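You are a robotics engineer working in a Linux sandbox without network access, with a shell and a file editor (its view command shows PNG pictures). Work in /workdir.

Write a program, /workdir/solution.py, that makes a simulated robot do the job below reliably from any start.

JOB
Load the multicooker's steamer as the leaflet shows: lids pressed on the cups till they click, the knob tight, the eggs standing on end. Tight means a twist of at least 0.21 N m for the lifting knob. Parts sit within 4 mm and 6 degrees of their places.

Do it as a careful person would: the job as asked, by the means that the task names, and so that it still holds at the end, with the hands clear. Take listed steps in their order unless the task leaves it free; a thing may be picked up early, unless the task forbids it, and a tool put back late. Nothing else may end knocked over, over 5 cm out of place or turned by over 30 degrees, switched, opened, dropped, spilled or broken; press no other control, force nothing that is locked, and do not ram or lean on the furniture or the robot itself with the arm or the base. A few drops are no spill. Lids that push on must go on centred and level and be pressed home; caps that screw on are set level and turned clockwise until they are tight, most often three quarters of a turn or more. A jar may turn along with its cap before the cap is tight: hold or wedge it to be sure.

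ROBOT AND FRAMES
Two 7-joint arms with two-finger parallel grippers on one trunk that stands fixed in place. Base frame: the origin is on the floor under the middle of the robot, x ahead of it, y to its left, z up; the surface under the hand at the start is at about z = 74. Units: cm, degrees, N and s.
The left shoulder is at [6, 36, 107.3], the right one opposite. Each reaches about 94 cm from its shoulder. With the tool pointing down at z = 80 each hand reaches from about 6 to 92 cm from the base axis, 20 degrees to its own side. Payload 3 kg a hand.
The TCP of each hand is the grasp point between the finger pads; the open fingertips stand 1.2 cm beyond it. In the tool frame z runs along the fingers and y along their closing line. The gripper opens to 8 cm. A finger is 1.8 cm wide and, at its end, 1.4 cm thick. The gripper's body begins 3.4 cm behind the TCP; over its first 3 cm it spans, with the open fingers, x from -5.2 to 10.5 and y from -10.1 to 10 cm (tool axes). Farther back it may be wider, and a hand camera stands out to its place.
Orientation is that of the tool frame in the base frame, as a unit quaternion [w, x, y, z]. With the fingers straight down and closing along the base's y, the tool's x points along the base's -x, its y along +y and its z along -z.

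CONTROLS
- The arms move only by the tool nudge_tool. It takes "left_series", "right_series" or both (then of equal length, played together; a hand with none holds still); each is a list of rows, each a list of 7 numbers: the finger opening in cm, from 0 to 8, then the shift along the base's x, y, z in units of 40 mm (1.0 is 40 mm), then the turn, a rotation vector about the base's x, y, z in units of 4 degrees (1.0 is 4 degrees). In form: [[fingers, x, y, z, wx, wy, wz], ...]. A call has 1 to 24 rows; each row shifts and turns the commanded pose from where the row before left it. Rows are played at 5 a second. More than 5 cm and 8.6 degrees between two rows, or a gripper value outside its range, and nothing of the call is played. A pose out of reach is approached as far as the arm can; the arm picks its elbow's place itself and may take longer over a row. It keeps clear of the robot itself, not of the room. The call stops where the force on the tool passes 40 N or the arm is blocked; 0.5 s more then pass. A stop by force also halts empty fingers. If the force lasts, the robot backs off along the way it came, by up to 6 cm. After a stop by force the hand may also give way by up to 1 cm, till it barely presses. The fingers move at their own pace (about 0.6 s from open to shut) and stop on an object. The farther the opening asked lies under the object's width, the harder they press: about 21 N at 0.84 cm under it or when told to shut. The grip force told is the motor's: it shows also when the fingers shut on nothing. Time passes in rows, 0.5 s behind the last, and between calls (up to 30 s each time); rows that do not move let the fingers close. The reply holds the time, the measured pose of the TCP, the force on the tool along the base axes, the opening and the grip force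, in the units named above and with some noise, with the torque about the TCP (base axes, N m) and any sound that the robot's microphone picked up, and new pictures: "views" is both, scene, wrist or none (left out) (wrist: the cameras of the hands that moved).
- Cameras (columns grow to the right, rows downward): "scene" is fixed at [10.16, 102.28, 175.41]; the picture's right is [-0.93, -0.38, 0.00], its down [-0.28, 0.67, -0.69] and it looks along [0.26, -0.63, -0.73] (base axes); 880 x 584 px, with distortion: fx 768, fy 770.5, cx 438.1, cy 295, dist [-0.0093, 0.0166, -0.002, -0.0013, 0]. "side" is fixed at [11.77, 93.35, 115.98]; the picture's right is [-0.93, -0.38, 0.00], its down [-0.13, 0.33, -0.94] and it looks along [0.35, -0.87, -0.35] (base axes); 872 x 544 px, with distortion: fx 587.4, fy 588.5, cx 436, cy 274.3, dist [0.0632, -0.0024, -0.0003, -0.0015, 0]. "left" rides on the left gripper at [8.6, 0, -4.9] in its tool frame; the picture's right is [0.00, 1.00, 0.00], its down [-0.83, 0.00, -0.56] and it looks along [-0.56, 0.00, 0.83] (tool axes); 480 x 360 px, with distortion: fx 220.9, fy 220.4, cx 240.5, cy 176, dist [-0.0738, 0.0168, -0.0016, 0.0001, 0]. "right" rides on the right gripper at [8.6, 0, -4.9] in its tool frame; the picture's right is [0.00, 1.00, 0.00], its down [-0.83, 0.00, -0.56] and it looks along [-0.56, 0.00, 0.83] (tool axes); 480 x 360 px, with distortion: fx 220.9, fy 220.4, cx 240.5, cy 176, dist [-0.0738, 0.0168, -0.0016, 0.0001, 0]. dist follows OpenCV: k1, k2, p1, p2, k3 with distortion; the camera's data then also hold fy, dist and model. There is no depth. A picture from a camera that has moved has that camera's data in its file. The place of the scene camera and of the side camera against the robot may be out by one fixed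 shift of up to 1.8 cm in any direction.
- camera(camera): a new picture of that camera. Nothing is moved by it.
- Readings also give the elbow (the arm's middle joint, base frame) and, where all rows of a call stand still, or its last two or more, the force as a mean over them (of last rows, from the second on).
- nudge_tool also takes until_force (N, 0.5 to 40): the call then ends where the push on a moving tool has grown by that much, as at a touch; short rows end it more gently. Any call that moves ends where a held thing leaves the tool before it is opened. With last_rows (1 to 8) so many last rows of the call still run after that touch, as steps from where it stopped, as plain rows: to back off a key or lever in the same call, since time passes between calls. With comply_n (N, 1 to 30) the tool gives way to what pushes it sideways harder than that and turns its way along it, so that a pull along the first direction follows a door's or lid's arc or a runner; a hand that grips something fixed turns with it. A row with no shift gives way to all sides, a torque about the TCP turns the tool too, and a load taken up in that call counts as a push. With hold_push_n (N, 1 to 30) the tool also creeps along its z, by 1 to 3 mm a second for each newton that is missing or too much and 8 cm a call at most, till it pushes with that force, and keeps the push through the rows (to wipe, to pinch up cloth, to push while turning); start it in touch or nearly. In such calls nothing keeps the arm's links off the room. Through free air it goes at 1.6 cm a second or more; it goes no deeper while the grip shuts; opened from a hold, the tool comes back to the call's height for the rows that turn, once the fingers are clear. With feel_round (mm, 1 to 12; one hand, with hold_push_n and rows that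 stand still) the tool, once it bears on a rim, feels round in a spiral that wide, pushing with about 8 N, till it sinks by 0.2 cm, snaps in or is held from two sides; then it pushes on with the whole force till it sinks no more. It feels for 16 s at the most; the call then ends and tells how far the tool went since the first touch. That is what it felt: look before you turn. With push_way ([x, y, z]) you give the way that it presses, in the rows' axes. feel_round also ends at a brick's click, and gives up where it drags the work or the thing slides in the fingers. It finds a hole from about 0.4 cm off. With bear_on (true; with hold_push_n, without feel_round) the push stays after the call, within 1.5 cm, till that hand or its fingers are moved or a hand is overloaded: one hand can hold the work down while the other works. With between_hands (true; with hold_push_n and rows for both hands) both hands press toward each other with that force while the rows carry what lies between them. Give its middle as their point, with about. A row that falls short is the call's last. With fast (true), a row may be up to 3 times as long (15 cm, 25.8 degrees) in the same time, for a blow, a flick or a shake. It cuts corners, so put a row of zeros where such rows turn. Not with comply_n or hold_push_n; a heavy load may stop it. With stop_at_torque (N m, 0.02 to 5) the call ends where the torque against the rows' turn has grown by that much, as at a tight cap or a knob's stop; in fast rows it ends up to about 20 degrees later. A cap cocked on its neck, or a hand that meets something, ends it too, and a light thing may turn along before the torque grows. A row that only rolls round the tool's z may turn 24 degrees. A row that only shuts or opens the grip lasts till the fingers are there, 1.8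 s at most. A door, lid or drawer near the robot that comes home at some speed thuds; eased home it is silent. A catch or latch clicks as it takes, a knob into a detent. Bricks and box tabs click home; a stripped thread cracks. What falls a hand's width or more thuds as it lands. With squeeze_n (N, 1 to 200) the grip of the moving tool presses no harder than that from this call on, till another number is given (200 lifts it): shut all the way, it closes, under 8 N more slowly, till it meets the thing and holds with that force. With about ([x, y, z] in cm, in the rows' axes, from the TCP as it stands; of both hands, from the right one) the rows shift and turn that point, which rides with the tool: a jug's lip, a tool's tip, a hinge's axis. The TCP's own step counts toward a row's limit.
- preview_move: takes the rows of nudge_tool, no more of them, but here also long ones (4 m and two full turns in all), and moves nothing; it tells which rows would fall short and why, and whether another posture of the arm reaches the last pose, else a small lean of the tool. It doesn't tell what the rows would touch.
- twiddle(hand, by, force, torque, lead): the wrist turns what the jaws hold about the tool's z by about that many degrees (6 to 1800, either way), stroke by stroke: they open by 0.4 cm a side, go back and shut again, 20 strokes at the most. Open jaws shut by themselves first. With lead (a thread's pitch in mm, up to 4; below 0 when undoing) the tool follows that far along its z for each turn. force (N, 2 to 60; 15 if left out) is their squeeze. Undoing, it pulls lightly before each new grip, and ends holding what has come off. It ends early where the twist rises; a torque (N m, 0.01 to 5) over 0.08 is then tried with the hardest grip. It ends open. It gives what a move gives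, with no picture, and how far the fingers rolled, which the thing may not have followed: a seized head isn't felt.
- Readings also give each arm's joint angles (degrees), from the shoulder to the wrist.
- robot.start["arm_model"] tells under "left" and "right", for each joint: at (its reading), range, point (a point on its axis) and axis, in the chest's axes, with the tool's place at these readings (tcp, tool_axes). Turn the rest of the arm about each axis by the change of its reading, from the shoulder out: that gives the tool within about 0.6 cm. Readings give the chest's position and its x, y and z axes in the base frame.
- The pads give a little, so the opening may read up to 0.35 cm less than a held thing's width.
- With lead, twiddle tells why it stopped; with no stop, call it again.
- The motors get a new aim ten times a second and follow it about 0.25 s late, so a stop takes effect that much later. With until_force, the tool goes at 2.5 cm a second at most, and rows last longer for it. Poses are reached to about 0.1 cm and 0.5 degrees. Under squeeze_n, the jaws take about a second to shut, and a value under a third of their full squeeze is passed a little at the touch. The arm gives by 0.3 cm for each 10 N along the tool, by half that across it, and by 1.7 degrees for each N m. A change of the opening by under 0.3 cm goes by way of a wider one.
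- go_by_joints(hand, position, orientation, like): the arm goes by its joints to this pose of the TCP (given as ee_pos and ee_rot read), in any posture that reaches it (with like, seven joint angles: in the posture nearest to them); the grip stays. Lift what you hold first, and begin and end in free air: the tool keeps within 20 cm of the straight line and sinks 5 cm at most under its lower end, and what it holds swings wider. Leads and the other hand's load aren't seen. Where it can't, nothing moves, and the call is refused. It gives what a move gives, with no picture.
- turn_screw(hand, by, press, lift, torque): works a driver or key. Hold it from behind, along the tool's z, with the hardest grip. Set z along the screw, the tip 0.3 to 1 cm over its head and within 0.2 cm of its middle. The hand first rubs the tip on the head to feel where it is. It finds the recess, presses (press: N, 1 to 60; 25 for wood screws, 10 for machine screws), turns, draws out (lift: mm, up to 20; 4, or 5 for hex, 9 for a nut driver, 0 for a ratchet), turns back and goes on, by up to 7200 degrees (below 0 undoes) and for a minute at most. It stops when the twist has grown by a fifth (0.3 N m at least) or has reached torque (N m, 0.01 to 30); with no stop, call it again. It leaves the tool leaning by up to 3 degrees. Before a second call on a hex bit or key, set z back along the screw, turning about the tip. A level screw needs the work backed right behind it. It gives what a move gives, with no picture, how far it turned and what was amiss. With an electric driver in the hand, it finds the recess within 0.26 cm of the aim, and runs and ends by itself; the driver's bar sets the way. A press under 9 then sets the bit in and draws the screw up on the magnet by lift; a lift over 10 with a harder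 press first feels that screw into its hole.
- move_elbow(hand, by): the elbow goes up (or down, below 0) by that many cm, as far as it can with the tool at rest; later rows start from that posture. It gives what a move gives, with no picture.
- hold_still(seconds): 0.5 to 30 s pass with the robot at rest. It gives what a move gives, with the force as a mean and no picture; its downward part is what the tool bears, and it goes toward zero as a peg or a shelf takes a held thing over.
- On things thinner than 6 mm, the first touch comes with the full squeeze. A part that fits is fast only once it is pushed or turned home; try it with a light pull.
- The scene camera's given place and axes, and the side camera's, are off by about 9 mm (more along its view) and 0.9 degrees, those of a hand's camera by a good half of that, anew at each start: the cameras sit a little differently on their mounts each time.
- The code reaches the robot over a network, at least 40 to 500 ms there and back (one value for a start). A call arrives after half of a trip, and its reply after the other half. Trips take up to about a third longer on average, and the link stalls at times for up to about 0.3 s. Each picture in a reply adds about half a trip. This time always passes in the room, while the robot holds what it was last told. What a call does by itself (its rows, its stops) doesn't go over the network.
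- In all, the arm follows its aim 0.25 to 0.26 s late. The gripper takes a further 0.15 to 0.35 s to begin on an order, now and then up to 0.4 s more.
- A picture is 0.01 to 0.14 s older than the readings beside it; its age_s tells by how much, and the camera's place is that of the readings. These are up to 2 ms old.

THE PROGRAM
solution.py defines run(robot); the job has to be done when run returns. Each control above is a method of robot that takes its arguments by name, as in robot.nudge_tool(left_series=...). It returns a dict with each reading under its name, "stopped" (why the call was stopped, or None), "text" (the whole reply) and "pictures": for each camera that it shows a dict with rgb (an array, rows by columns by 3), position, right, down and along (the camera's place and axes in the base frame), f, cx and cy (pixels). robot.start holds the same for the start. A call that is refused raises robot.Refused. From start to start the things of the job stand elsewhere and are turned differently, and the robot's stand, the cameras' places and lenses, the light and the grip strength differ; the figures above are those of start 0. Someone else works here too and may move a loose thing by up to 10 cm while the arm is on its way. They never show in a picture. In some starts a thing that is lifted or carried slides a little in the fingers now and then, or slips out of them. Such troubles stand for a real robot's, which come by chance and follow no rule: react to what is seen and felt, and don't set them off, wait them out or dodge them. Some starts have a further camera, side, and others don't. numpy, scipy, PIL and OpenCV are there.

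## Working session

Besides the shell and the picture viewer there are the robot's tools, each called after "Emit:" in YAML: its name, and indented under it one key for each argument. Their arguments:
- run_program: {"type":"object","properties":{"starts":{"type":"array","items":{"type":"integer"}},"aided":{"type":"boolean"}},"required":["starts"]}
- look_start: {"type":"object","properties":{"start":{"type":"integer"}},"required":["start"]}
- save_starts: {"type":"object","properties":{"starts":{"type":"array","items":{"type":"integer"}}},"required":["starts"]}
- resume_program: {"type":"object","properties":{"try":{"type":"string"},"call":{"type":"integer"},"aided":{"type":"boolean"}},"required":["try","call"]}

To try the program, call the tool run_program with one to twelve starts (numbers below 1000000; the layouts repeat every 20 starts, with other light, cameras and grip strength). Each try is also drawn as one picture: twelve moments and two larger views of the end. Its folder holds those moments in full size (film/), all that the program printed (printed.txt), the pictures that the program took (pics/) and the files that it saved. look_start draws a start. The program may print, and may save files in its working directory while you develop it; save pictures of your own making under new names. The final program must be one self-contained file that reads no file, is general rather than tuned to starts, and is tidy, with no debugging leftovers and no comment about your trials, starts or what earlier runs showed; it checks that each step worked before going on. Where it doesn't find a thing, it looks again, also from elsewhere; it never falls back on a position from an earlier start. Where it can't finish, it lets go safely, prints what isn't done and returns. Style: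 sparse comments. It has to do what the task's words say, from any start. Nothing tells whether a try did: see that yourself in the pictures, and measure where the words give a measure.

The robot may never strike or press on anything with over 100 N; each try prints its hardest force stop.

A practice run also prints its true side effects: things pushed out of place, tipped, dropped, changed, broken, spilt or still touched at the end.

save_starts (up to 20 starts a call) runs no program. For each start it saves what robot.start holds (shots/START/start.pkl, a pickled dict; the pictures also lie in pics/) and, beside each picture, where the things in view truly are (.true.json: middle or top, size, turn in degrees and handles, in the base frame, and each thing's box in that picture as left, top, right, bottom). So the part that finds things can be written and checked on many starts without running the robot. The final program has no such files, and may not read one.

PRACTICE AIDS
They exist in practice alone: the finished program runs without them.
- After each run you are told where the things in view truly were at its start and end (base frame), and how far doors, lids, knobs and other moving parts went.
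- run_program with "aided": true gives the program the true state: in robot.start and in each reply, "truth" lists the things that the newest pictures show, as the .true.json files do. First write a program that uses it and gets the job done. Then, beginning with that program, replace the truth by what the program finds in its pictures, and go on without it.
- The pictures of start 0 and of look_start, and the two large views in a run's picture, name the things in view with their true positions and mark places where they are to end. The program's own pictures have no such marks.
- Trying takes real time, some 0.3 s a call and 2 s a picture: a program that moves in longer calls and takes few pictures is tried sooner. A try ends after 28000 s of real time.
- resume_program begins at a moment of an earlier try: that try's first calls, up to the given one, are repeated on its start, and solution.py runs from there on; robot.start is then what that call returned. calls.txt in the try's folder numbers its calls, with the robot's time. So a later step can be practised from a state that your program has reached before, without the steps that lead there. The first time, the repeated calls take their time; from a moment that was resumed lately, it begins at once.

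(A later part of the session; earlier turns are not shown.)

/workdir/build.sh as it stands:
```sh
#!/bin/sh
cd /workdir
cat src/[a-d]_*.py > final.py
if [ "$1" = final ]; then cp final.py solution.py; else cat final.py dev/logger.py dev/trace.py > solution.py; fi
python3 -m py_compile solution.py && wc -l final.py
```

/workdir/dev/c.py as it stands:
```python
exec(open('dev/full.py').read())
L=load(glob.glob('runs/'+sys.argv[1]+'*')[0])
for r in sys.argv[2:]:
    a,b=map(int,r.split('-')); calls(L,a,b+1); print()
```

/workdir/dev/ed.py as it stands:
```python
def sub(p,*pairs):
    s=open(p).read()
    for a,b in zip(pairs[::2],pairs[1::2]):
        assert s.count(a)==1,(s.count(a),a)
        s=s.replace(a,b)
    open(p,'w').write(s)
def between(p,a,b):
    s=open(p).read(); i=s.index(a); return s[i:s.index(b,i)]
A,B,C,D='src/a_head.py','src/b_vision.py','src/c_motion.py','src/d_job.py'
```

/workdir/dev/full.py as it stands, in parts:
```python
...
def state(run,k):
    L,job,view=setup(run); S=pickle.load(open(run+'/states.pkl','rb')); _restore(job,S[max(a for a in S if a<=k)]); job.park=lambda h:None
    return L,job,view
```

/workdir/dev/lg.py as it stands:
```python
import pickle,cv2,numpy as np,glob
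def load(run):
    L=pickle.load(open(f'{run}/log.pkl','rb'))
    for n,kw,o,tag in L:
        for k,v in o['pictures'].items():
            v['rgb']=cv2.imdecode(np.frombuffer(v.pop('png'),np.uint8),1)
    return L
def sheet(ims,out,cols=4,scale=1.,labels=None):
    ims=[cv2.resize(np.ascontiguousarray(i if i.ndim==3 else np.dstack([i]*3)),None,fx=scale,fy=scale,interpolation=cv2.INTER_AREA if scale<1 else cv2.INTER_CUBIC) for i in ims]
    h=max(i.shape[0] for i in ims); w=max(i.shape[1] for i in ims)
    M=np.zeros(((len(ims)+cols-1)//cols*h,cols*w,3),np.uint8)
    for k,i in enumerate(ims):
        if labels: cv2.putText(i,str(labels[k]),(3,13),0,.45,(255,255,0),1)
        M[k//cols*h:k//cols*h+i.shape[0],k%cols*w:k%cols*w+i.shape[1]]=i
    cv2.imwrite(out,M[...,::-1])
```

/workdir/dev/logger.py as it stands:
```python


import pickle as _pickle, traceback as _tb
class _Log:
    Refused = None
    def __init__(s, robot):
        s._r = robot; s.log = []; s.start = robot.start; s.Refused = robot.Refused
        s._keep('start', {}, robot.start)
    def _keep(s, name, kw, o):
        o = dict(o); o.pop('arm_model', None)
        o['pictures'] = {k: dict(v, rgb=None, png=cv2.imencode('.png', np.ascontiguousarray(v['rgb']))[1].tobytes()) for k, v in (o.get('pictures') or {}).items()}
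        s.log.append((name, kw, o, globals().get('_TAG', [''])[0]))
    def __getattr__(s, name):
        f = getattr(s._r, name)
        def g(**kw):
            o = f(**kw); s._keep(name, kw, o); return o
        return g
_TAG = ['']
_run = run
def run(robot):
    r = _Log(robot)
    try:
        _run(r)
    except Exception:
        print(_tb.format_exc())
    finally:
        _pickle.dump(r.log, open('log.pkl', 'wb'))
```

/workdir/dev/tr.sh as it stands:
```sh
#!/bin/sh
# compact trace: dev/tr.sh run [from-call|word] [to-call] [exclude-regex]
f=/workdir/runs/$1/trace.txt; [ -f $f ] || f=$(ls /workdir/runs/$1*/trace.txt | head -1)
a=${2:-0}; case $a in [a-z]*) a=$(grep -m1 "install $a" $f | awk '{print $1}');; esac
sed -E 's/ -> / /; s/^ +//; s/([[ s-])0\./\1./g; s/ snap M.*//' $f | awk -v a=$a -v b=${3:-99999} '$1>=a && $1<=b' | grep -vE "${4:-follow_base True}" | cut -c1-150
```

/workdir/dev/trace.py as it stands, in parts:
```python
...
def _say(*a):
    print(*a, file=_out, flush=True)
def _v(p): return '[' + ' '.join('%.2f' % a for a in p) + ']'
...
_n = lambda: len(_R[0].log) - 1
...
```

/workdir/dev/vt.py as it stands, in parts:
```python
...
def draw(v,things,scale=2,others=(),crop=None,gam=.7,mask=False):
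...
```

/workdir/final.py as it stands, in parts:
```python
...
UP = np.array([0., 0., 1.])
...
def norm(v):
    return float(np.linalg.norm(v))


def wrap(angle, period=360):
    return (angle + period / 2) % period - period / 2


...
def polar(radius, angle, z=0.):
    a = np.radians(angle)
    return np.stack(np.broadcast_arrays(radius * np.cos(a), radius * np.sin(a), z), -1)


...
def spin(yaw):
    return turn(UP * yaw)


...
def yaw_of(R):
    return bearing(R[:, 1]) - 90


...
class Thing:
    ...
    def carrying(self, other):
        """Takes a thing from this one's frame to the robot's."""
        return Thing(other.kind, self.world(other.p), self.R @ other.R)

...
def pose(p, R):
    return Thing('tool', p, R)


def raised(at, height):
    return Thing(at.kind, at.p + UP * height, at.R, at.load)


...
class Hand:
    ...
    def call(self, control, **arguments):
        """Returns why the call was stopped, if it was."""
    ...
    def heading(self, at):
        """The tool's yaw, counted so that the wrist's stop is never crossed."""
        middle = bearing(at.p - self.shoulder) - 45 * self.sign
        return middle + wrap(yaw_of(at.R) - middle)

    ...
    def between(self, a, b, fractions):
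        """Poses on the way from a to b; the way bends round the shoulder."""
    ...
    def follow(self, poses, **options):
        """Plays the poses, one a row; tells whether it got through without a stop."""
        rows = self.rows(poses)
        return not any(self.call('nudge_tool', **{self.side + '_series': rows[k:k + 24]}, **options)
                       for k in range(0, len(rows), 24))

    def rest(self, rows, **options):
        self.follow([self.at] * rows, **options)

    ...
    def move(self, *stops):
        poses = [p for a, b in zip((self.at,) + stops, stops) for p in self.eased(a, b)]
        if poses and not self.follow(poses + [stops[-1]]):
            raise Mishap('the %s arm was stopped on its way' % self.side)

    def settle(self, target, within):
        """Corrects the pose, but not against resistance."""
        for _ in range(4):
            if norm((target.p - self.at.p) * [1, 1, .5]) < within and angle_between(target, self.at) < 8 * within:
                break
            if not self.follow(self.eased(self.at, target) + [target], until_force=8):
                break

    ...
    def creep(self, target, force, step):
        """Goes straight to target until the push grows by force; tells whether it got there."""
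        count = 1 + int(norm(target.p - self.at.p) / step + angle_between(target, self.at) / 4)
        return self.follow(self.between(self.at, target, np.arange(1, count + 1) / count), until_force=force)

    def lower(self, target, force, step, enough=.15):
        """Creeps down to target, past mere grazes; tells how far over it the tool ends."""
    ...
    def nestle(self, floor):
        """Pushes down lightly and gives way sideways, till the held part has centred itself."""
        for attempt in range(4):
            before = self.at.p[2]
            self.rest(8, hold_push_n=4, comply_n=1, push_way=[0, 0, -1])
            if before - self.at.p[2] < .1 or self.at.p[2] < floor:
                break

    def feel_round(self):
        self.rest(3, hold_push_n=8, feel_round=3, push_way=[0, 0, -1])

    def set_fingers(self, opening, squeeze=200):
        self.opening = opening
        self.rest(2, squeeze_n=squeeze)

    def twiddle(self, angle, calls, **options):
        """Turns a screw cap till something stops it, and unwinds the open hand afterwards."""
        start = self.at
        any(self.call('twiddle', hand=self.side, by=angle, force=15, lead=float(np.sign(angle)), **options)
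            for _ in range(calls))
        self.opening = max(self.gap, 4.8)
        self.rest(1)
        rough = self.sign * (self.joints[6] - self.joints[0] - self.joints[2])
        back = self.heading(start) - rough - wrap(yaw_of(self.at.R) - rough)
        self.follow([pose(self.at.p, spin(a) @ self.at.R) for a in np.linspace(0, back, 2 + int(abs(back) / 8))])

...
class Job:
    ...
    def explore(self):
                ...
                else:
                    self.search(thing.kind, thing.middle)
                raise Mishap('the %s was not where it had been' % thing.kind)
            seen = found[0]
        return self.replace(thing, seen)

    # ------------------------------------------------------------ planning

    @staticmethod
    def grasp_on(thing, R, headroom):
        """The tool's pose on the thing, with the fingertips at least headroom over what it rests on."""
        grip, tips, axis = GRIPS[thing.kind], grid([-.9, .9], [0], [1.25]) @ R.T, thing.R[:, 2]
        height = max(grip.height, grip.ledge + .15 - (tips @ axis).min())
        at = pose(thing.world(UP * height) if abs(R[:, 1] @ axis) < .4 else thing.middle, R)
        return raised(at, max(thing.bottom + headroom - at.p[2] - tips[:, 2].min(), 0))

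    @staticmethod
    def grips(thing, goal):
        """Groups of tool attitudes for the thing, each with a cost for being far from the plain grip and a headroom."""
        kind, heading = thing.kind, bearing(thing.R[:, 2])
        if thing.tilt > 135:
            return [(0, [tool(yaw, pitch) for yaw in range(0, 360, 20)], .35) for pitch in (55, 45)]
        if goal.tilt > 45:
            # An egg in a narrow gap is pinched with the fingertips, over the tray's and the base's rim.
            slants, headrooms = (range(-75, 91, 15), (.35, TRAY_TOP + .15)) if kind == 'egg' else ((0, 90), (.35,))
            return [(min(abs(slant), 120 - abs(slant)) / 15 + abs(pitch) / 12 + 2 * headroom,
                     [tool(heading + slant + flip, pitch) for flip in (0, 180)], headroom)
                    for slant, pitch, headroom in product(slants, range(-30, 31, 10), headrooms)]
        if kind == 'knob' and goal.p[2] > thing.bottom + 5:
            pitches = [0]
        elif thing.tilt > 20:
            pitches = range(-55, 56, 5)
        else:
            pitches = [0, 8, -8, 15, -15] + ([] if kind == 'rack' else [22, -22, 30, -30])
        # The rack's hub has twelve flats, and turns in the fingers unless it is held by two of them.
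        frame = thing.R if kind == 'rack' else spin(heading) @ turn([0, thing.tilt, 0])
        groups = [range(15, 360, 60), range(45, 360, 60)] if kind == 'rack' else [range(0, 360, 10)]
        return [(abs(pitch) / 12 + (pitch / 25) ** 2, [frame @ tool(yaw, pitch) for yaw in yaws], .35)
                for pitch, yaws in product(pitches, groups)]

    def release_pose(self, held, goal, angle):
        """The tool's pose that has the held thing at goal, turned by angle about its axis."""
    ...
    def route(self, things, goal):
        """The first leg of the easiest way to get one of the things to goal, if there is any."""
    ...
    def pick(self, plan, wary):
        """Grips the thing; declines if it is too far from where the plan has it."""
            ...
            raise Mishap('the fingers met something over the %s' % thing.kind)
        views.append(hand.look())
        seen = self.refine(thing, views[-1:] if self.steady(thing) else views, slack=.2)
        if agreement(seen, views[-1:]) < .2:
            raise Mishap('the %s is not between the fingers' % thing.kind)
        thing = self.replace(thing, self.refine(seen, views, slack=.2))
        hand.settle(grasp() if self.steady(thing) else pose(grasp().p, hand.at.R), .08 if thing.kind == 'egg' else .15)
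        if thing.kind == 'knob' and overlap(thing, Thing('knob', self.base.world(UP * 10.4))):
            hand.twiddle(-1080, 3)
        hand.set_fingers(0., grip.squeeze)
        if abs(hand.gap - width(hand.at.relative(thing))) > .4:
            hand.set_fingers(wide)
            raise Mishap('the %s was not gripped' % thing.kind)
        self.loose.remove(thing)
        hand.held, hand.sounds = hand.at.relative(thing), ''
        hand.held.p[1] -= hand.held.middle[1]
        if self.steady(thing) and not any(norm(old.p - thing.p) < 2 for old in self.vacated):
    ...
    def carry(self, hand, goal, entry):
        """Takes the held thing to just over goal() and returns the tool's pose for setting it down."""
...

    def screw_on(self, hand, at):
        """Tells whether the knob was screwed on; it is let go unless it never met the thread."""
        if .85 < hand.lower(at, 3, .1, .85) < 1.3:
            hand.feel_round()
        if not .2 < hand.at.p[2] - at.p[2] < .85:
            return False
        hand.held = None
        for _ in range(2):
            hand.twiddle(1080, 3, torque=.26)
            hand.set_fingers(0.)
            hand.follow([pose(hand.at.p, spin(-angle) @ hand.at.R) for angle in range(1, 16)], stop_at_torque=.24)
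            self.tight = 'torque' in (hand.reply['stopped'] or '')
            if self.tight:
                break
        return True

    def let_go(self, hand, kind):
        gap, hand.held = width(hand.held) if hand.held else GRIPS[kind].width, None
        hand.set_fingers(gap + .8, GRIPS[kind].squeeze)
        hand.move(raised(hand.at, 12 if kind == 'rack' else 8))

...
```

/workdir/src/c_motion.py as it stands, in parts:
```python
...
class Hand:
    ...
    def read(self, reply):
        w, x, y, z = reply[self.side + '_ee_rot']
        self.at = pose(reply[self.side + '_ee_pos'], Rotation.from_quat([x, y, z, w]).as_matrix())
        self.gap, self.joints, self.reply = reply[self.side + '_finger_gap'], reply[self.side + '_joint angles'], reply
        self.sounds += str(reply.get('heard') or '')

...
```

```bash
cd /workdir; cat > dev/t1.py <<'EOF'
exec(open('dev/full.py').read())
L,job,view=state('runs/027_start80',252)
b=job.base.p
ims=[draw(view(251),[],scale=3,gam=.8,crop=(b+[0,0,13],190))]+[draw(view(k),[],scale=2,gam=.8,crop=(b+[0,0,8],190)) for k in range(266,282) if L[k][2].get('pictures')]
print(len(ims))
cv2.imwrite('view/a.png',np.vstack([np.hstack(ims[:3]),np.hstack(ims[3:6])])[...,::-1])
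EOF
python3 dev/t1.py; python3 dev/c.py 027_start81 250-253
```

```text
6
250 628s nudge r 2 g0.0 [0. 0. 0.] {'squeeze_n': 200} -> [ 38.02 -37.77  77.66] y10.1 gap 3.08 F [ 0.15  0.02 -0.14]  
251 632s nudge r 24 g0.0 [-4.65 23.59  1.8 ] {} -> [ 38.11 -30.49  79.73] y10.1 gap 0.0 F [-0.7  0.6  1. ] stopped in row 13 (right hand): the force on the tool passed 
252 633s nudge r 2 g0.8 [0. 0. 0.] {'squeeze_n': 200} -> [ 38.1  -30.49  79.73] y10.1 gap 0.77 F [-0.04  0.09  0.16]  
253 634s nudge r 5 g0.8 [0. 0. 7.] {} -> [ 38.27 -30.51  86.68] y10.1 gap 0.77 F [ 0.3 -0.5  0.3]  
```

View /workdir/view/a.png

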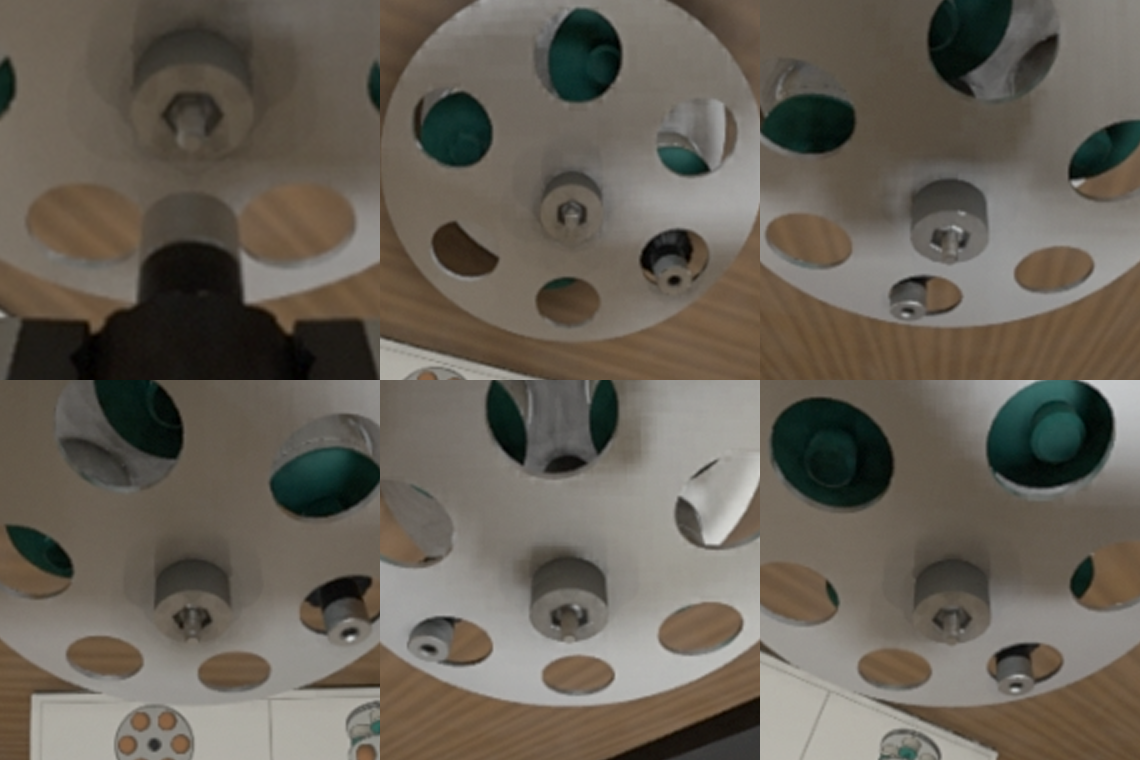

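```bash
cd /workdir; for r in 84 90; do n=$(grep -m1 "does not sit right" runs/027_start$r/trace.txt | awk '{print $1}'); dev/tr.sh 027_start$r $((n-42)) $((n+40)); echo; done; grep -h "examine -> [35]v egg" runs/027_*/trace.txt | grep -o " t[0-9.]*" | tr -d '\n'; n=$(grep -m1 "not between" runs/027_start87/trace.txt | awk '{print $1}'); echo; dev/tr.sh 027_start87 $((n-8)) $((n+16))
```

```text
4 locate base x1 base[62.55 9.52 74.00] y25.5 s.67 cpu6
4 locate base x1 base[62.57 9.57 74.00] y25.0 s.54 cpu6
35 calibrate None base[62.59 9.89 73.97] y25.2 [ .21 -.03  .48 -.06 -.03  .31] [-.61  .2  -.81  .37  .4   .15] cpu3
35 locate rack x1 rack[72.07 40.98 73.97] y30.2 s.89 cpu11
35 locate cup x4 cup[45.12 17.84 73.97] s.73
35 locate lid x4 lid[38.74 -23.46 73.97] s.81
35 locate egg x6 egg[47.59 -40.34 73.97] s.79 cpu5
35 locate sleeve x1 sleeve[42.81 6.47 73.97] s.84 cpu4
35 locate knob x1 knob[48.61 -28.37 73.97] s.68
35 install cup 84s
38 route Plan(0.4 left cup grasp<45 18 78 y-50 p0> release<68 8 78 y-45 p0>)
40 spot cup[45.12 17.89 73.97] s.67

4 locate base x1 base[70.14 12.98 74.00] y15.9 s.49 cpu6
4 locate base x1 base[70.48 12.68 74.00] y17.2 s.69 cpu5
35 calibrate None base[70.88 12.65 74.08] y17.3 [-.    .37 -.96 -.02 -.28  .27] [ .25  .32  .17  .06 -.31  .14] cpu3
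35 locate rack x1 rack[77.40 36.82 74.08] y25.9 s.89 cpu9
35 locate cup x4 cup[42.54 11.49 74.08] s.76
35 locate lid x4 lid[50.87 -3.32 74.08] s.83
35 locate egg x6 egg[65.20 -43.19 74.08] s.59 cpu5
35 locate sleeve x1 sleeve[52.56 39.31 74.08] s.83 cpu4
35 locate knob x1 knob[47.00 -32.96 74.08] s.74
35 install cup 91s
38 route Plan(0.4 left cup grasp<47 21 78 y-30 p0> release<76 10 78 y-13 p0>)
40 spot cup[47.26 21.22 74.08] s.70

 t0.5 t1.4 t0.6 t1.1 t0.8 t1.4 t0.5 t0.3 t0.7 t2.8 t1.3 t1.5 t1.2 t0.7 t0.8 t2.6 t1.4 t0.9 t1.3 t0.8 t17.1 t17.9 t1.0 t0.9 t0.2 t0.6 t0.4 t0.5 t1.3 t1.5 t1.9 t1.7 t1.2 t0.6 t0.9 t1.1 t1.7 t1.0 t2.0 t0.4 t1.5 t1.4 t1.4 t1.2 t0.7 t0.2 t0.6 t1.1 t2.8 t1.3 t1.2 t2.0 t1.1 t1.8 t1.9 t1.1 t1.1 t1.7 t1.6 t15.2 t14.9 t1.5 t1.2 t1.8 t0.2 t1.2 t1.1 t0.7 t1.1 t0.4
165 examine 1v lid[61.12 13.99 78.07] t0.3 s.73 off[-.02 .01 -.03]
165 install lid 425s
166 route Plan(3.4 left lid grasp<41 -14 76 y-50 p0> release<54 23 80 y-15 p0>)
168 spot lid[40.63 -14.43 74.00] s.77
172 pick RAISED Mishap('the lid is not between the fingers')
175 route Plan(3.4 left lid grasp<41 -14 76 y-50 p0> release<54 23 80 y-15 p0>)
177 locate lid x1 lid[41.22 -7.35 74.00] s.74
177 spot lid[41.22 -7.35 74.00] s.74
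177 pick False gap 4.01
178 route Plan(3.0 left lid grasp<41 -7 76 y-60 p0> release<54 23 80 y-15 p0>)
180 spot lid[41.22 -7.39 74.00] s.74
184 pick lid[.06 .00 2.18] t180.0 gap 1.62
```

```bash
cd /workdir; for r in 84 90; do n=$(grep -m1 "5v egg" runs/027_start$r/trace.txt | awk '{print $1}'); dev/tr.sh 027_start$r $((n-40)) $((n+40)); echo; done
```

```text
343 examine 3v egg[63.20 16.00 81.32] t0.8 s.74 off[.00 .00 .00]
343 install egg 970s
345 unwind left
346 route Plan(4.5 right egg grasp<68 -18 78 y20 p0> release<68 6 85 y-65 p0>)
348 spot egg[67.83 -17.59 74.64] s.74
353 pick egg[-.06 .00 3.30] t179.6 gap 4.34
357 check_grip egg[-.29 -.01 3.95] t179.8
363 seat True off[.05 -.38 .03]  M0.02
366 examine 1v egg[67.62 6.31 81.52] t0.5 s.70 off[-.05 .02 .20]
374 examine 3v egg[67.88 6.94 81.51] t17.1 s.83 off[.01 -.14 .07]
382 examine 5v egg[67.91 6.96 81.54] t17.9 s.82 off[.00 -.14 .08]
385 unwind right
386 route Plan(9.1 left egg grasp<68 6 85 y-97 p26> release<68 6 85 y-55 p8>)
397 unwind right
400 locate egg x1 egg[67.51 9.04 83.23] t63.0 s.58 cpu7
400 spot egg[67.84 7.01 81.55] t18.5 s.82 cpu7
405 pick egg[-.49 -.00 3.32] t172.4 gap 4.33 cpu8
407 check_grip egg[-.48 .00 3.29] t172.4
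411 seat True off[-.02 -.01 -.03]  M-.01
414 examine 1v egg[67.66 6.32 81.30] t0.4 s.77 off[-.05 .05 -.02]
422 examine 3v egg[67.63 6.32 81.29] t1.0 s.80 off[-.03 .02 -.03]
422 install egg 1159s

358 examine 3v egg[75.39 8.37 81.41] t1.6 s.80 off[-.01 .07 -.02]
358 install egg 1087s
359 route Plan(6.8 right egg grasp<72 -20 78 y0 p-15> release<66 17 85 y-3 p-15>)
362 spot egg[71.73 -20.37 74.75] s.61
368 pick egg[.90 -.01 3.37] t164.9 gap 4.32
372 check_grip egg[.77 -.00 3.81] t165.1
376 seat True off[.11 .13 -.02]  M0.01
379 examine 1v egg[66.08 17.01 81.43] t0.9 s.73 off[-.18 .17 -.01]
386 examine 3v egg[66.53 16.32 81.58] t15.2 s.80 off[-.13 .07 .05]
394 examine 5v egg[66.55 16.35 81.57] t14.9 s.79 off[-.12 .07 .04]
397 route Plan(11.1 left egg grasp<66 17 85 y-37 p-14> release<66 17 85 y-13 p-0>)
408 locate egg x1 egg[62.86 16.17 85.55] t100.7 s.59 cpu6
408 spot egg[66.51 16.38 81.58] t13.7 s.82 cpu6
413 pick egg[.12 .09 3.37] t177.8 gap 4.35 cpu7
415 check_grip egg[.11 .11 3.36] t177.8
419 seat True off[-.03 -.02 .04]  M0.04
422 examine 1v egg[66.23 16.88 81.45] t0.1 s.80 off[-.04 -.00 .02]
429 examine 3v egg[66.25 16.79 81.46] t1.5 s.84 off[-.03 -.01 .03]
429 install egg 1263s
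432 unwind left
433 route Plan(4.0 right egg grasp<64 -26 78 y20 p-8> release<69 7 85 y47 p-8>)
```

```bash
cd /workdir; cat > dev/knobtest.py <<'EOF'


def _work(self):
    self.explore()
    place = Thing('knob', UP * 10.4)
    for _ in range(4):
        plan = self.route([t for t in self.loose if t.kind == 'knob'], self.base.carrying(place))
        if self.pick(plan, False): break
    hand = plan.hand
    rng = np.random.default_rng(int(abs(self.robot.start['left_ee_pos'][0] * 1e4)))
    def st():
        r = hand.reply
        return ' %s F%s M%s' % (_v(hand.at.p - at.p), np.array(r.get(hand.side + '_mean force', r[hand.side + '_force'])).round().astype(int), _v(r[hand.side + '_moment']))
    def turned(a, step=8): return [pose(hand.at.p, spin(x) @ hand.at.R) for x in np.linspace(0, a, 1 + int(np.ceil(abs(a) / step)))[1:]]
    for k in range(16):
        at = self.carry(hand, lambda: self.base.carrying(place), 1.)
        off = polar([.08, .13, .18, .1][k // 2 % 4], rng.uniform(0, 360))
        aim = pose(at.p + off, at.R)
        hand.settle(raised(aim, 1.5), .06)
        out = 'T%d %s off%.2f' % (k, 'AB'[k % 2], norm(off))
        h = hand.lower(aim, 3, .1, .85); out += ' low' + st()
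        if .85 < h < 1.3:
            hand.feel_round(); out += ' |feel' + st()
        if k % 2:
            hand.rest(6, hold_push_n=4, comply_n=1, push_way=[0, 0, -1]); out += ' |nest' + st()
            hand.follow(turned(-96), hold_push_n=4, comply_n=2, push_way=[0, 0, -1]); back = 96
        else:
            hand.follow(turned(-50)); back = 50
        out += ' |turn' + st() + ' y%.0f' % wrap(yaw_of(hand.at.R) - yaw_of(at.R))
        z = hand.at.p[2]
        free = hand.creep(raised(hand.at, .4), 7 if k % 2 else 4, .05)
        out += ' |PULL %s %.2f' % ('FREE' if free else 'held', hand.at.p[2] - z) + st()
        hand.follow(turned(back))
        for n in range(5):
            if hand.creep(raised(hand.at, 1), 4, .08): break
            hand.follow(turned(20))
        _say(out + ' undo%d' % n)
        hand.move(raised(at, 3.5))
Job.work = _work
EOF
cat final.py dev/logger.py dev/trace.py dev/knobtest.py > solution.py; python3 -m py_compile solution.py
```

```text
(no output)
```

Emit:
run_program:
  starts: [80,42,6,14]
  aided: true

```text
start 80: the program ran to its end; ended at 236 s after 98 calls; force stops 1, the hardest at 42 N; side effects: st knob is still touched; picture: runs/028_start80/film.png
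truly, at the start (base frame, cm): steamer base middle [49.8, 4.0, 79.7], turned -41.0 degrees; pudding cup middle [29.7, 19.4, 76.1], turned 39.0 degrees; pudding cup middle [35.5, 52.2, 76.1], turned -6.0 degrees; pudding cup middle [32.2, 40.8, 76.1], turned 28.0 degrees; pudding cup middle [37.2, 30.2, 76.1], turned -125.0 degrees; spacer sleeve middle [54.5, 47.0, 77.4], turned 78.0 degrees; egg rack middle [52.5, 33.6, 75.0], turned -91.0 degrees; brown egg middle [45.6, -18.7, 77.5], turned -91.0 degrees; brown egg middle [45.5, -25.5, 77.5], turned -91.0 degrees; brown egg middle [45.4, -32.3, 77.5], turned -91.0 degrees; brown egg middle [52.4, -18.8, 77.5], turned -91.0 degrees; brown egg middle [52.3, -25.6, 77.5], turned -91.0 degrees; brown egg middle [52.2, -32.4, 77.5], turned -91.0 degrees; cup lid middle [26.5, -12.5, 75.1], turned -19.0 degrees; cup lid middle [28.9, -22.5, 75.1], turned -120.0 degrees; cup lid middle [29.5, 4.5, 75.1], turned 147.0 degrees
truly, at the end (base frame, cm): steamer base middle [48.2, 1.5, 81.5], turned -71.0 degrees; pudding cup middle [29.7, 19.4, 76.1], turned 39.0 degrees; pudding cup middle [35.5, 52.2, 76.1], turned -6.0 degrees; pudding cup middle [32.2, 40.8, 76.1], turned 28.0 degrees; pudding cup middle [37.2, 30.2, 76.1], turned -125.0 degrees; spacer sleeve middle [54.5, 47.0, 77.4], turned 78.0 degrees; egg rack middle [52.5, 33.6, 75.0], turned -91.0 degrees; brown egg middle [45.6, -18.7, 77.5], turned -91.0 degrees; brown egg middle [45.5, -25.5, 77.5], turned -91.0 degrees; brown egg middle [45.4, -32.3, 77.5], turned -91.0 degrees; brown egg middle [52.4, -18.8, 77.5], turned -91.0 degrees; brown egg middle [52.3, -25.6, 77.5], turned -91.0 degrees; brown egg middle [52.2, -32.4, 77.5], turned -91.0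 degrees; cup lid middle [26.5, -12.5, 75.1], turned -19.0 degrees; cup lid middle [28.9, -22.5, 75.1], turned -120.0 degrees; cup lid middle [29.5, 4.5, 75.1], turned 147.0 degrees
Giving up: the steamer base was not found again.
Could not tidy up: the right arm was stopped on its way.
Not done: 1 rack(s) not in place, 4 cup(s) not in place, 4 lid(s) not in place, 6 egg(s) not in place, 1 sleeve(s) not in place, 1 knob(s) not in place, knob not tight.

start 42: the program ran to its end; ended at 264 s after 84 calls; force stops 1, the hardest at 46 N; side effects: st knob is still touched; picture: runs/028_start42/film.png
truly, at the start (base frame, cm): steamer base middle [49.6, 5.9, 79.7], turned -90.0 degrees; pudding cup middle [40.8, 47.6, 76.1], turned 49.0 degrees; pudding cup middle [31.9, 32.6, 76.1], turned 89.0 degrees; pudding cup middle [33.5, 7.9, 76.1], turned 120.0 degrees; pudding cup middle [33.0, 20.3, 76.1], turned -86.0 degrees; spacer sleeve middle [52.0, 19.3, 77.4], turned 33.0 degrees; egg rack middle [57.5, 38.9, 75.0], turned 81.0 degrees; brown egg middle [52.9, -17.7, 77.5], turned -59.0 degrees; brown egg middle [56.3, -23.5, 77.5], turned -59.0 degrees; brown egg middle [59.8, -29.4, 77.5], turned -59.0 degrees; brown egg middle [58.7, -14.2, 77.5], turned -59.0 degrees; brown egg middle [62.2, -20.1, 77.5], turned -59.0 degrees; brown egg middle [65.7, -25.9, 77.5], turned -59.0 degrees; cup lid middle [29.3, -3.8, 75.1], turned -139.0 degrees; cup lid middle [32.3, -16.2, 75.1], turned -72.0 degrees; cup lid middle [40.7, -9.5, 75.1], turned 0.0 degrees
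truly, at the end (base frame, cm): steamer base middle [47.2, 5.0, 82.2], turned -33.0 degrees; pudding cup middle [40.8, 47.6, 76.1], turned 49.0 degrees; pudding cup middle [31.9, 32.6, 76.1], turned 89.0 degrees; pudding cup middle [33.5, 7.9, 76.1], turned 120.0 degrees; pudding cup middle [33.0, 20.3, 76.1], turned -86.0 degrees; spacer sleeve middle [52.0, 19.3, 77.4], turned 33.0 degrees; egg rack middle [57.5, 38.9, 75.0], turned 81.0 degrees; brown egg middle [52.9, -17.7, 77.5], turned -59.0 degrees; brown egg middle [56.3, -23.5, 77.5], turned -59.0 degrees; brown egg middle [59.8, -29.4, 77.5], turned -59.0 degrees; brown egg middle [58.7, -14.2, 77.5], turned -59.0 degrees; brown egg middle [62.2, -20.1, 77.5], turned -59.0 degrees; brown egg middle [65.7, -25.9, 77.5], turned -59.0 degrees; cup lid middle [29.3, -3.8, 75.1], turned -139.0 degrees; cup lid middle [32.3, -16.2, 75.1], turned -72.0 degrees; cup lid middle [40.7, -9.5, 75.1], turned 0.0 degrees
Giving up: the steamer base was not found again.
Could not tidy up: the left arm was stopped on its way.
Not done: 1 rack(s) not in place, 4 cup(s) not in place, 4 lid(s) not in place, 6 egg(s) not in place, 1 sleeve(s) not in place, 1 knob(s) not in place, knob not tight.

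start 6: the program ran to its end; ended at 223 s after 84 calls; force stops 1, the hardest at 40 N; side effects: st knob is still touched; picture: runs/028_start6/film.png
truly, at the start (base frame, cm): steamer base middle [60.2, 15.6, 79.7], turned -129.0 degrees; pudding cup middle [45.6, 33.3, 76.1], turned -94.0 degrees; pudding cup middle [37.2, 27.4, 76.1], turned 76.0 degrees; pudding cup middle [41.8, 14.9, 76.1], turned 55.0 degrees; pudding cup middle [37.3, 49.8, 76.1], turned -88.0 degrees; spacer sleeve middle [48.2, 44.9, 77.4], turned -113.0 degrees; egg rack middle [62.7, 44.9, 75.0], turned 13.0 degrees; brown egg middle [57.9, -9.2, 77.5], turned -90.0 degrees; brown egg middle [57.9, -16.0, 77.5], turned -90.0 degrees; brown egg middle [57.9, -22.8, 77.5], turned -90.0 degrees; brown egg middle [64.7, -9.2, 77.5], turned -90.0 degrees; brown egg middle [64.7, -16.0, 77.5], turned -90.0 degrees; brown egg middle [76.8, -26.2, 76.8], turned -111.0 degrees; cup lid middle [48.2, -6.4, 75.1], turned -110.0 degrees; cup lid middle [38.0, -11.8, 75.1], turned -63.0 degrees; cup lid middle [34.9, -1.6, 75.1], turned -102.0 degrees
truly, at the end (base frame, cm): steamer base middle [50.5, 17.2, 81.9], turned 176.0 degrees; pudding cup middle [45.6, 33.3, 76.1], turned -94.0 degrees; pudding cup middle [37.2, 27.4, 76.1], turned 76.0 degrees; pudding cup middle [40.1, 14.7, 76.1], turned 55.0 degrees; pudding cup middle [37.3, 49.8, 76.1], turned -88.0 degrees; spacer sleeve middle [48.2, 44.9, 77.4], turned -113.0 degrees; egg rack middle [62.7, 44.9, 75.0], turned 13.0 degrees; brown egg middle [57.9, -9.2, 77.5], turned -90.0 degrees; brown egg middle [57.9, -16.0, 77.5], turned -90.0 degrees; brown egg middle [57.9, -22.8, 77.5], turned -90.0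 degrees; brown egg middle [64.7, -9.2, 77.5], turned -90.0 degrees; brown egg middle [64.7, -16.0, 77.5], turned -90.0 degrees; brown egg middle [76.8, -26.2, 76.8], turned -111.0 degrees; cup lid middle [48.2, -6.4, 75.1], turned -110.0 degrees; cup lid middle [38.0, -11.8, 75.1], turned -63.0 degrees; cup lid middle [34.9, -1.6, 75.1], turned -102.0 degrees
Giving up: the steamer base was not found again.
Could not tidy up: the right arm was stopped on its way.
Not done: 1 rack(s) not in place, 4 cup(s) not in place, 4 lid(s) not in place, 6 egg(s) not in place, 1 sleeve(s) not in place, 1 knob(s) not in place, knob not tight.

start 14: the program ran to its end; ended at 177 s after 66 calls; force stops 1, the hardest at 44 N; side effects: st knob is still touched; picture: runs/028_start14/film.png
truly, at the start (base frame, cm): steamer base middle [53.5, 6.4, 79.7], turned 90.0 degrees; pudding cup middle [32.4, 19.7, 76.1], turned 4.0 degrees; pudding cup middle [35.2, 6.7, 76.1], turned 43.0 degrees; pudding cup middle [44.8, 39.9, 76.1], turned -72.0 degrees; pudding cup middle [48.2, 22.8, 76.1], turned -98.0 degrees; spacer sleeve middle [35.6, 31.2, 77.4], turned -15.0 degrees; egg rack middle [62.8, 30.9, 75.0], turned -83.0 degrees; brown egg middle [54.2, -23.0, 77.5], turned -68.0 degrees; brown egg middle [56.8, -29.3, 77.5], turned -68.0 degrees; brown egg middle [59.4, -35.6, 77.5], turned -68.0 degrees; brown egg middle [60.5, -20.4, 77.5], turned -68.0 degrees; brown egg middle [63.1, -26.7, 77.5], turned -68.0 degrees; brown egg middle [65.7, -33.0, 77.5], turned -68.0 degrees; cup lid middle [41.0, -14.8, 75.1], turned 130.0 degrees; cup lid middle [31.6, -17.9, 75.1], turned -99.0 degrees; cup lid middle [31.1, -4.5, 75.1], turned 168.0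 degrees
truly, at the end (base frame, cm): steamer base middle [47.3, 6.1, 81.7], turned 79.0 degrees; pudding cup middle [32.4, 19.7, 76.1], turned 4.0 degrees; pudding cup middle [35.2, 6.7, 76.1], turned 43.0 degrees; pudding cup middle [44.8, 39.9, 76.1], turned -72.0 degrees; pudding cup middle [48.2, 22.8, 76.1], turned -98.0 degrees; spacer sleeve middle [35.6, 31.2, 77.4], turned -15.0 degrees; egg rack middle [62.8, 30.9, 75.0], turned -83.0 degrees; brown egg middle [54.2, -23.0, 77.5], turned -68.0 degrees; brown egg middle [56.8, -29.3, 77.5], turned -68.0 degrees; brown egg middle [59.4, -35.6, 77.5], turned -68.0 degrees; brown egg middle [60.5, -20.4, 77.5], turned -68.0 degrees; brown egg middle [63.1, -26.7, 77.5], turned -68.0 degrees; brown egg middle [65.7, -33.0, 77.5], turned -68.0 degrees; cup lid middle [41.0, -14.8, 75.1], turned 130.0 degrees; cup lid middle [31.6, -17.9, 75.1], turned -99.0 degrees; cup lid middle [31.1, -4.5, 75.1], turned 168.0 degrees
Giving up: the steamer base was not found again.
Could not tidy up: the right arm was stopped on its way.
Not done: 1 rack(s) not in place, 4 cup(s) not in place, 4 lid(s) not in place, 6 egg(s) not in place, 1 sleeve(s) not in place, 1 knob(s) not in place, knob not tight.
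```

```bash
cd /workdir; ./build.sh; for r in 80 42 6 14; do grep -E "^T[0-9]|check_grip" runs/028_start$r/trace.txt | sed -E 's/([[ -])0\./\1./g; s/ +/ /g; s/\[ /[/g' | cut -c1-330; echo; done; python3 dev/c.py 028_start14 47-60
```

```text
1676 final.py
64 check_grip -> knob[.07 -.01 3.55] t179.6
T0 A off0.08 low [.01 -.02 .70] F[-1 1 0] M[-.03 -.11 .00] |turn [.06 -.06 .67] F[0 -1 -1] M[-.30 -.05 -.03] y-50 |PULL held .03 [-.00 .03 .70] F[0 2 0] M[-.36 -.01 .01] undo0
74 check_grip -> knob[.09 -.01 3.53] t179.6
T1 B off0.08 low [-.03 -.04 .70] F[-2 0 0] M[-.02 -.14 .01] |nest [-.04 -.04 .69] F[-1 0 3] M[-.08 -.09 .00] |turn [-.04 -.09 .66] F[-2 -2 4] M[-.05 .07 .00] y-96 |PULL FREE -.02 [-.14 -.09 .64] F[0 -1 -4] M[.12 .03 .02] undo0
88 check_grip -> knob[.11 -.01 3.52] t179.6

50 check_grip -> knob[.02 .01 3.65] t179.7
T0 A off0.08 low [-.05 -.01 .90] F[-1 1 0] M[.02 .02 -.03] |feel [-.25 .76 .63] F[0 0 8] M[.07 .09 .04] |turn [-.20 .77 .62] F[-3 2 8] M[.03 .06 -.01] y-51 |PULL FREE .00 [-.20 .77 .62] F[1 0 0] M[-.01 .00 .01] undo0
61 check_grip -> knob[.04 .01 3.65] t179.7
T1 B off0.08 low [.06 .05 .98] F[0 0 0] M[.00 .01 -.01] |feel [-.05 .35 .65] F[-1 0 7] M[-.12 -.05 -.03] |nest [-.05 .35 .65] F[0 -1 4] M[-.12 .07 -.02] |turn [-.02 .33 .63] F[2 -2 2] M[.08 .01 .02] y-97 |PULL FREE .02 [-.04 .37 .65] F[0 0 -5] M[.04 -.04 -.04] undo0
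74 check_grip -> knob[.04 .01 3.64] t179.8

47 check_grip -> knob[.00 -.01 3.70] t179.7
T0 A off0.08 low [-.06 .01 .66] F[1 -1 -1] M[-.10 -.09 .00] |turn [-.07 .04 .65] F[0 0 0] M[.01 .01 -.06] y-49 |PULL held .00 [-.08 .03 .65] F[-1 0 -1] M[-.04 -.02 .01] undo1
61 check_grip -> knob[.03 -.01 3.69] t179.7
T1 B off0.08 low [-.03 -.08 .68] F[1 0 0] M[.05 .10 -.02] |nest [-.03 -.08 .68] F[0 -1 3] M[.04 .13 -.01] |turn [-.04 -.04 .65] F[2 2 3] M[-.01 .03 .00] y-96 |PULL FREE .00 [-.08 -.08 .65] F[0 1 -2] M[.01 .02 .03] undo0
74 check_grip -> knob[.06 -.01 3.69] t179.7

47 check_grip -> knob[.10 -.00 3.64] t179.9
T0 A off0.08 low [-.05 -.02 .67] F[1 -1 0] M[-.07 .02 .01] |turn [-.02 -.02 .66] F[1 0 -4] M[.02 -.02 -.05] y-50 |PULL FREE .15 [-.04 -.02 .81] F[0 0 -6] M[.00 .00 .04] undo0
56 check_grip -> knob[.12 -.00 3.62] t179.8

47 136s nudge r 1 g0.0 [0. 0. 0.] {'views': 'wrist'} -> [53.53  6.53 91.58] y49.7 gap 3.05 F [ 0.12 -0.16 -0.33]  
48 138s nudge r 4 g0.0 [-0.03 -0.05 -2.  ] {'until_force': 8} -> [53.41  6.51 89.6 ] y49.7 gap 3.05 F [-0.2  0.2 -0.3]  
49 141s nudge r 16 g0.0 [ 0.04  0.04 -1.52] {'until_force': 3} -> [53.45  6.46 88.75] y49.7 gap 3.05 F [ 0.6 -0.6 -0.1] stopped in row 10 (right hand): the force on the tool change 
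50 143s nudge r 7 g0.0 [0. 0. 0.] {} -> [53.48  6.46 88.74] y-0.6 gap 3.05 F [ 0.6 -0.2 -3.6]  
51 145s nudge r 9 g0.0 [0.  0.  0.4] {'until_force': 4} -> [53.46  6.46 88.89] y-0.3 gap 3.05 F [ 0.4  0.3 -5.7]  
52 147s nudge r 7 g0.0 [0. 0. 0.] {} -> [53.43  6.45 89.09] y49.4 gap 3.05 F [ 0.   0.4 -5.3]  
53 150s nudge r 13 g0.0 [0. 0. 1.] {'until_force': 4} -> [53.44  6.43 90.13] y49.3 gap 3.05 F [ 1.1  0.4 -4.3]  
54 152s nudge r 4 g0.0 [0.06 0.05 1.45] {} -> [53.52  6.47 91.63] y49.9 gap 3.05 F [ 0.1 -0.3 -5.3]  
55 153s nudge r 5 g0.0 [-0.02  0.01 -0.05] {} -> [53.49  6.55 91.58] y49.4 gap 3.05 F [ 0.4  0.2 -5.4]  
56 154s nudge r 1 g0.0 [0. 0. 0.] {'views': 'wrist'} -> [53.5   6.55 91.59] y49.4 gap 3.05 F [ 0.04 -0.11 -5.48]  
57 preview_move every row is in reach
58 157s nudge r 9 g0.0 [-1.53 -1.46  7.89] {} -> [51.97  5.08 99.51] y41.8 gap 3.05 F [ 1.  -0.3 -5.2]  
59 158s nudge r 1 g0.0 [0. 0. 0.] {'views': 'wrist'} -> [51.99  5.1  99.55] y41.8 gap 3.05 F [-0.28  0.01 -5.63]  
60 preview_move every row is in reach
```

```bash
cd /workdir; cat > dev/e.py <<'EOF'
exec(open('dev/ed.py').read())
sub(D, between(D,"    def screw_on(","    def let_go("),
'''    @staticmethod
    def start_thread(hand, at):
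        """Turns the knob onto the stud without letting go; tells whether it then stands a light pull."""
        if hand.lower(at, 3, .1, .85) > .85:
            hand.feel_round()
        hand.nestle(at.p[2])
        hand.follow(hand.turning(72, 8), hold_push_n=4, comply_n=2, push_way=[0, 0, -1])
        level = hand.at.p[2]
        hand.rest(8, hold_push_n=4, comply_n=1, push_way=[0, 0, 1])
        return hand.at.p[2] - level < .6

    def screw_on(self, hand, at):
        if not self.start_thread(hand, at):
            return False
        hand.rest(3, hold_push_n=1, push_way=[0, 0, -1])
        hand.held = None
        for _ in range(2):
            hand.twiddle(1080, at, torque=.26)
            hand.set_fingers(0.)
            hand.follow(hand.turning(15, 1), stop_at_torque=.24)
            self.tight = 'torque' in (hand.reply['stopped'] or '')
            if self.tight or hand.gap < 2:
                break
        return True

''',
"hand.twiddle(-1080, 3)","hand.twiddle(-1080, hand.at)")
sub(C, between(C,"    def twiddle(","        self.opening = max(self.gap, 4.8)"),
'''    def turning(self, angle, step):
        """Poses that turn the tool clockwise where it is."""
        return [pose(self.at.p, spin(-a) @ self.at.R) for a in range(step, angle + 1, step)]

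    def twiddle(self, angle, start, **options):
        """Turns a screw cap till something stops it, then takes the open hand back to start's heading."""
        any(self.call('twiddle', hand=self.side, by=angle, force=15, lead=float(np.sign(angle)), **options)
            for _ in range(3))
''')
EOF
python3 dev/e.py && ./build.sh; cat > dev/knobtest.py <<'EOF'


_screw0 = Job.screw_on
def _screw(self, hand, at):
    place = Thing('knob', UP * 10.4)
    rng = np.random.default_rng(int(abs(self.robot.start['left_ee_pos'][0] * 1e4)))
    for k in range(10):
        off = polar([.1, .14, .18, .3, .12][k % 5], rng.uniform(0, 360))
        aim = pose(at.p + off, at.R)
        hand.settle(raised(aim, 1.5), .06)
        n0 = _n()
        ok = self.start_thread(hand, aim)
        out = 'T%d off%.2f %s' % (k, norm(off), ok)
        for n, kw, r, tag in self.robot.log[n0 + 1:]:
            out += ' |%s%s F%s' % ('f' if 'feel_round' in kw else 'p' if 'hold_push_n' in kw else '', _v(np.array(r[hand.side + '_ee_pos']) - at.p), np.array(r.get(hand.side + '_mean force', r[hand.side + '_force'])).round().astype(int))
        n = 0
        while ok and n < 5:
            n += 1; level = hand.at.p[2]
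            hand.follow([pose(hand.at.p, spin(a) @ hand.at.R) for a in range(8, (80 if n == 1 else 32) + 1, 8)], hold_push_n=2, comply_n=2, push_way=[0, 0, 1])
            hand.rest(5, hold_push_n=3, comply_n=1, push_way=[0, 0, 1])
            ok = hand.at.p[2] - level < .6
        _say(out + ' undo%d' % n)
        if ok: break
        hand.move(raised(hand.at, at.p[2] + 3.5 - hand.at.p[2]))
        at = self.carry(hand, lambda: self.base.carrying(place), 1.)
    r = _screw0(self, hand, at)
    return r
Job.screw_on = _screw
_places0 = Job.places
Job.places = lambda self: [p for p in _places0(self) if p.kind not in ('egg', 'lid')]
EOF
cat final.py dev/logger.py dev/trace.py dev/knobtest.py > solution.py; python3 -m py_compile solution.py
```

```text
1688 final.py
```

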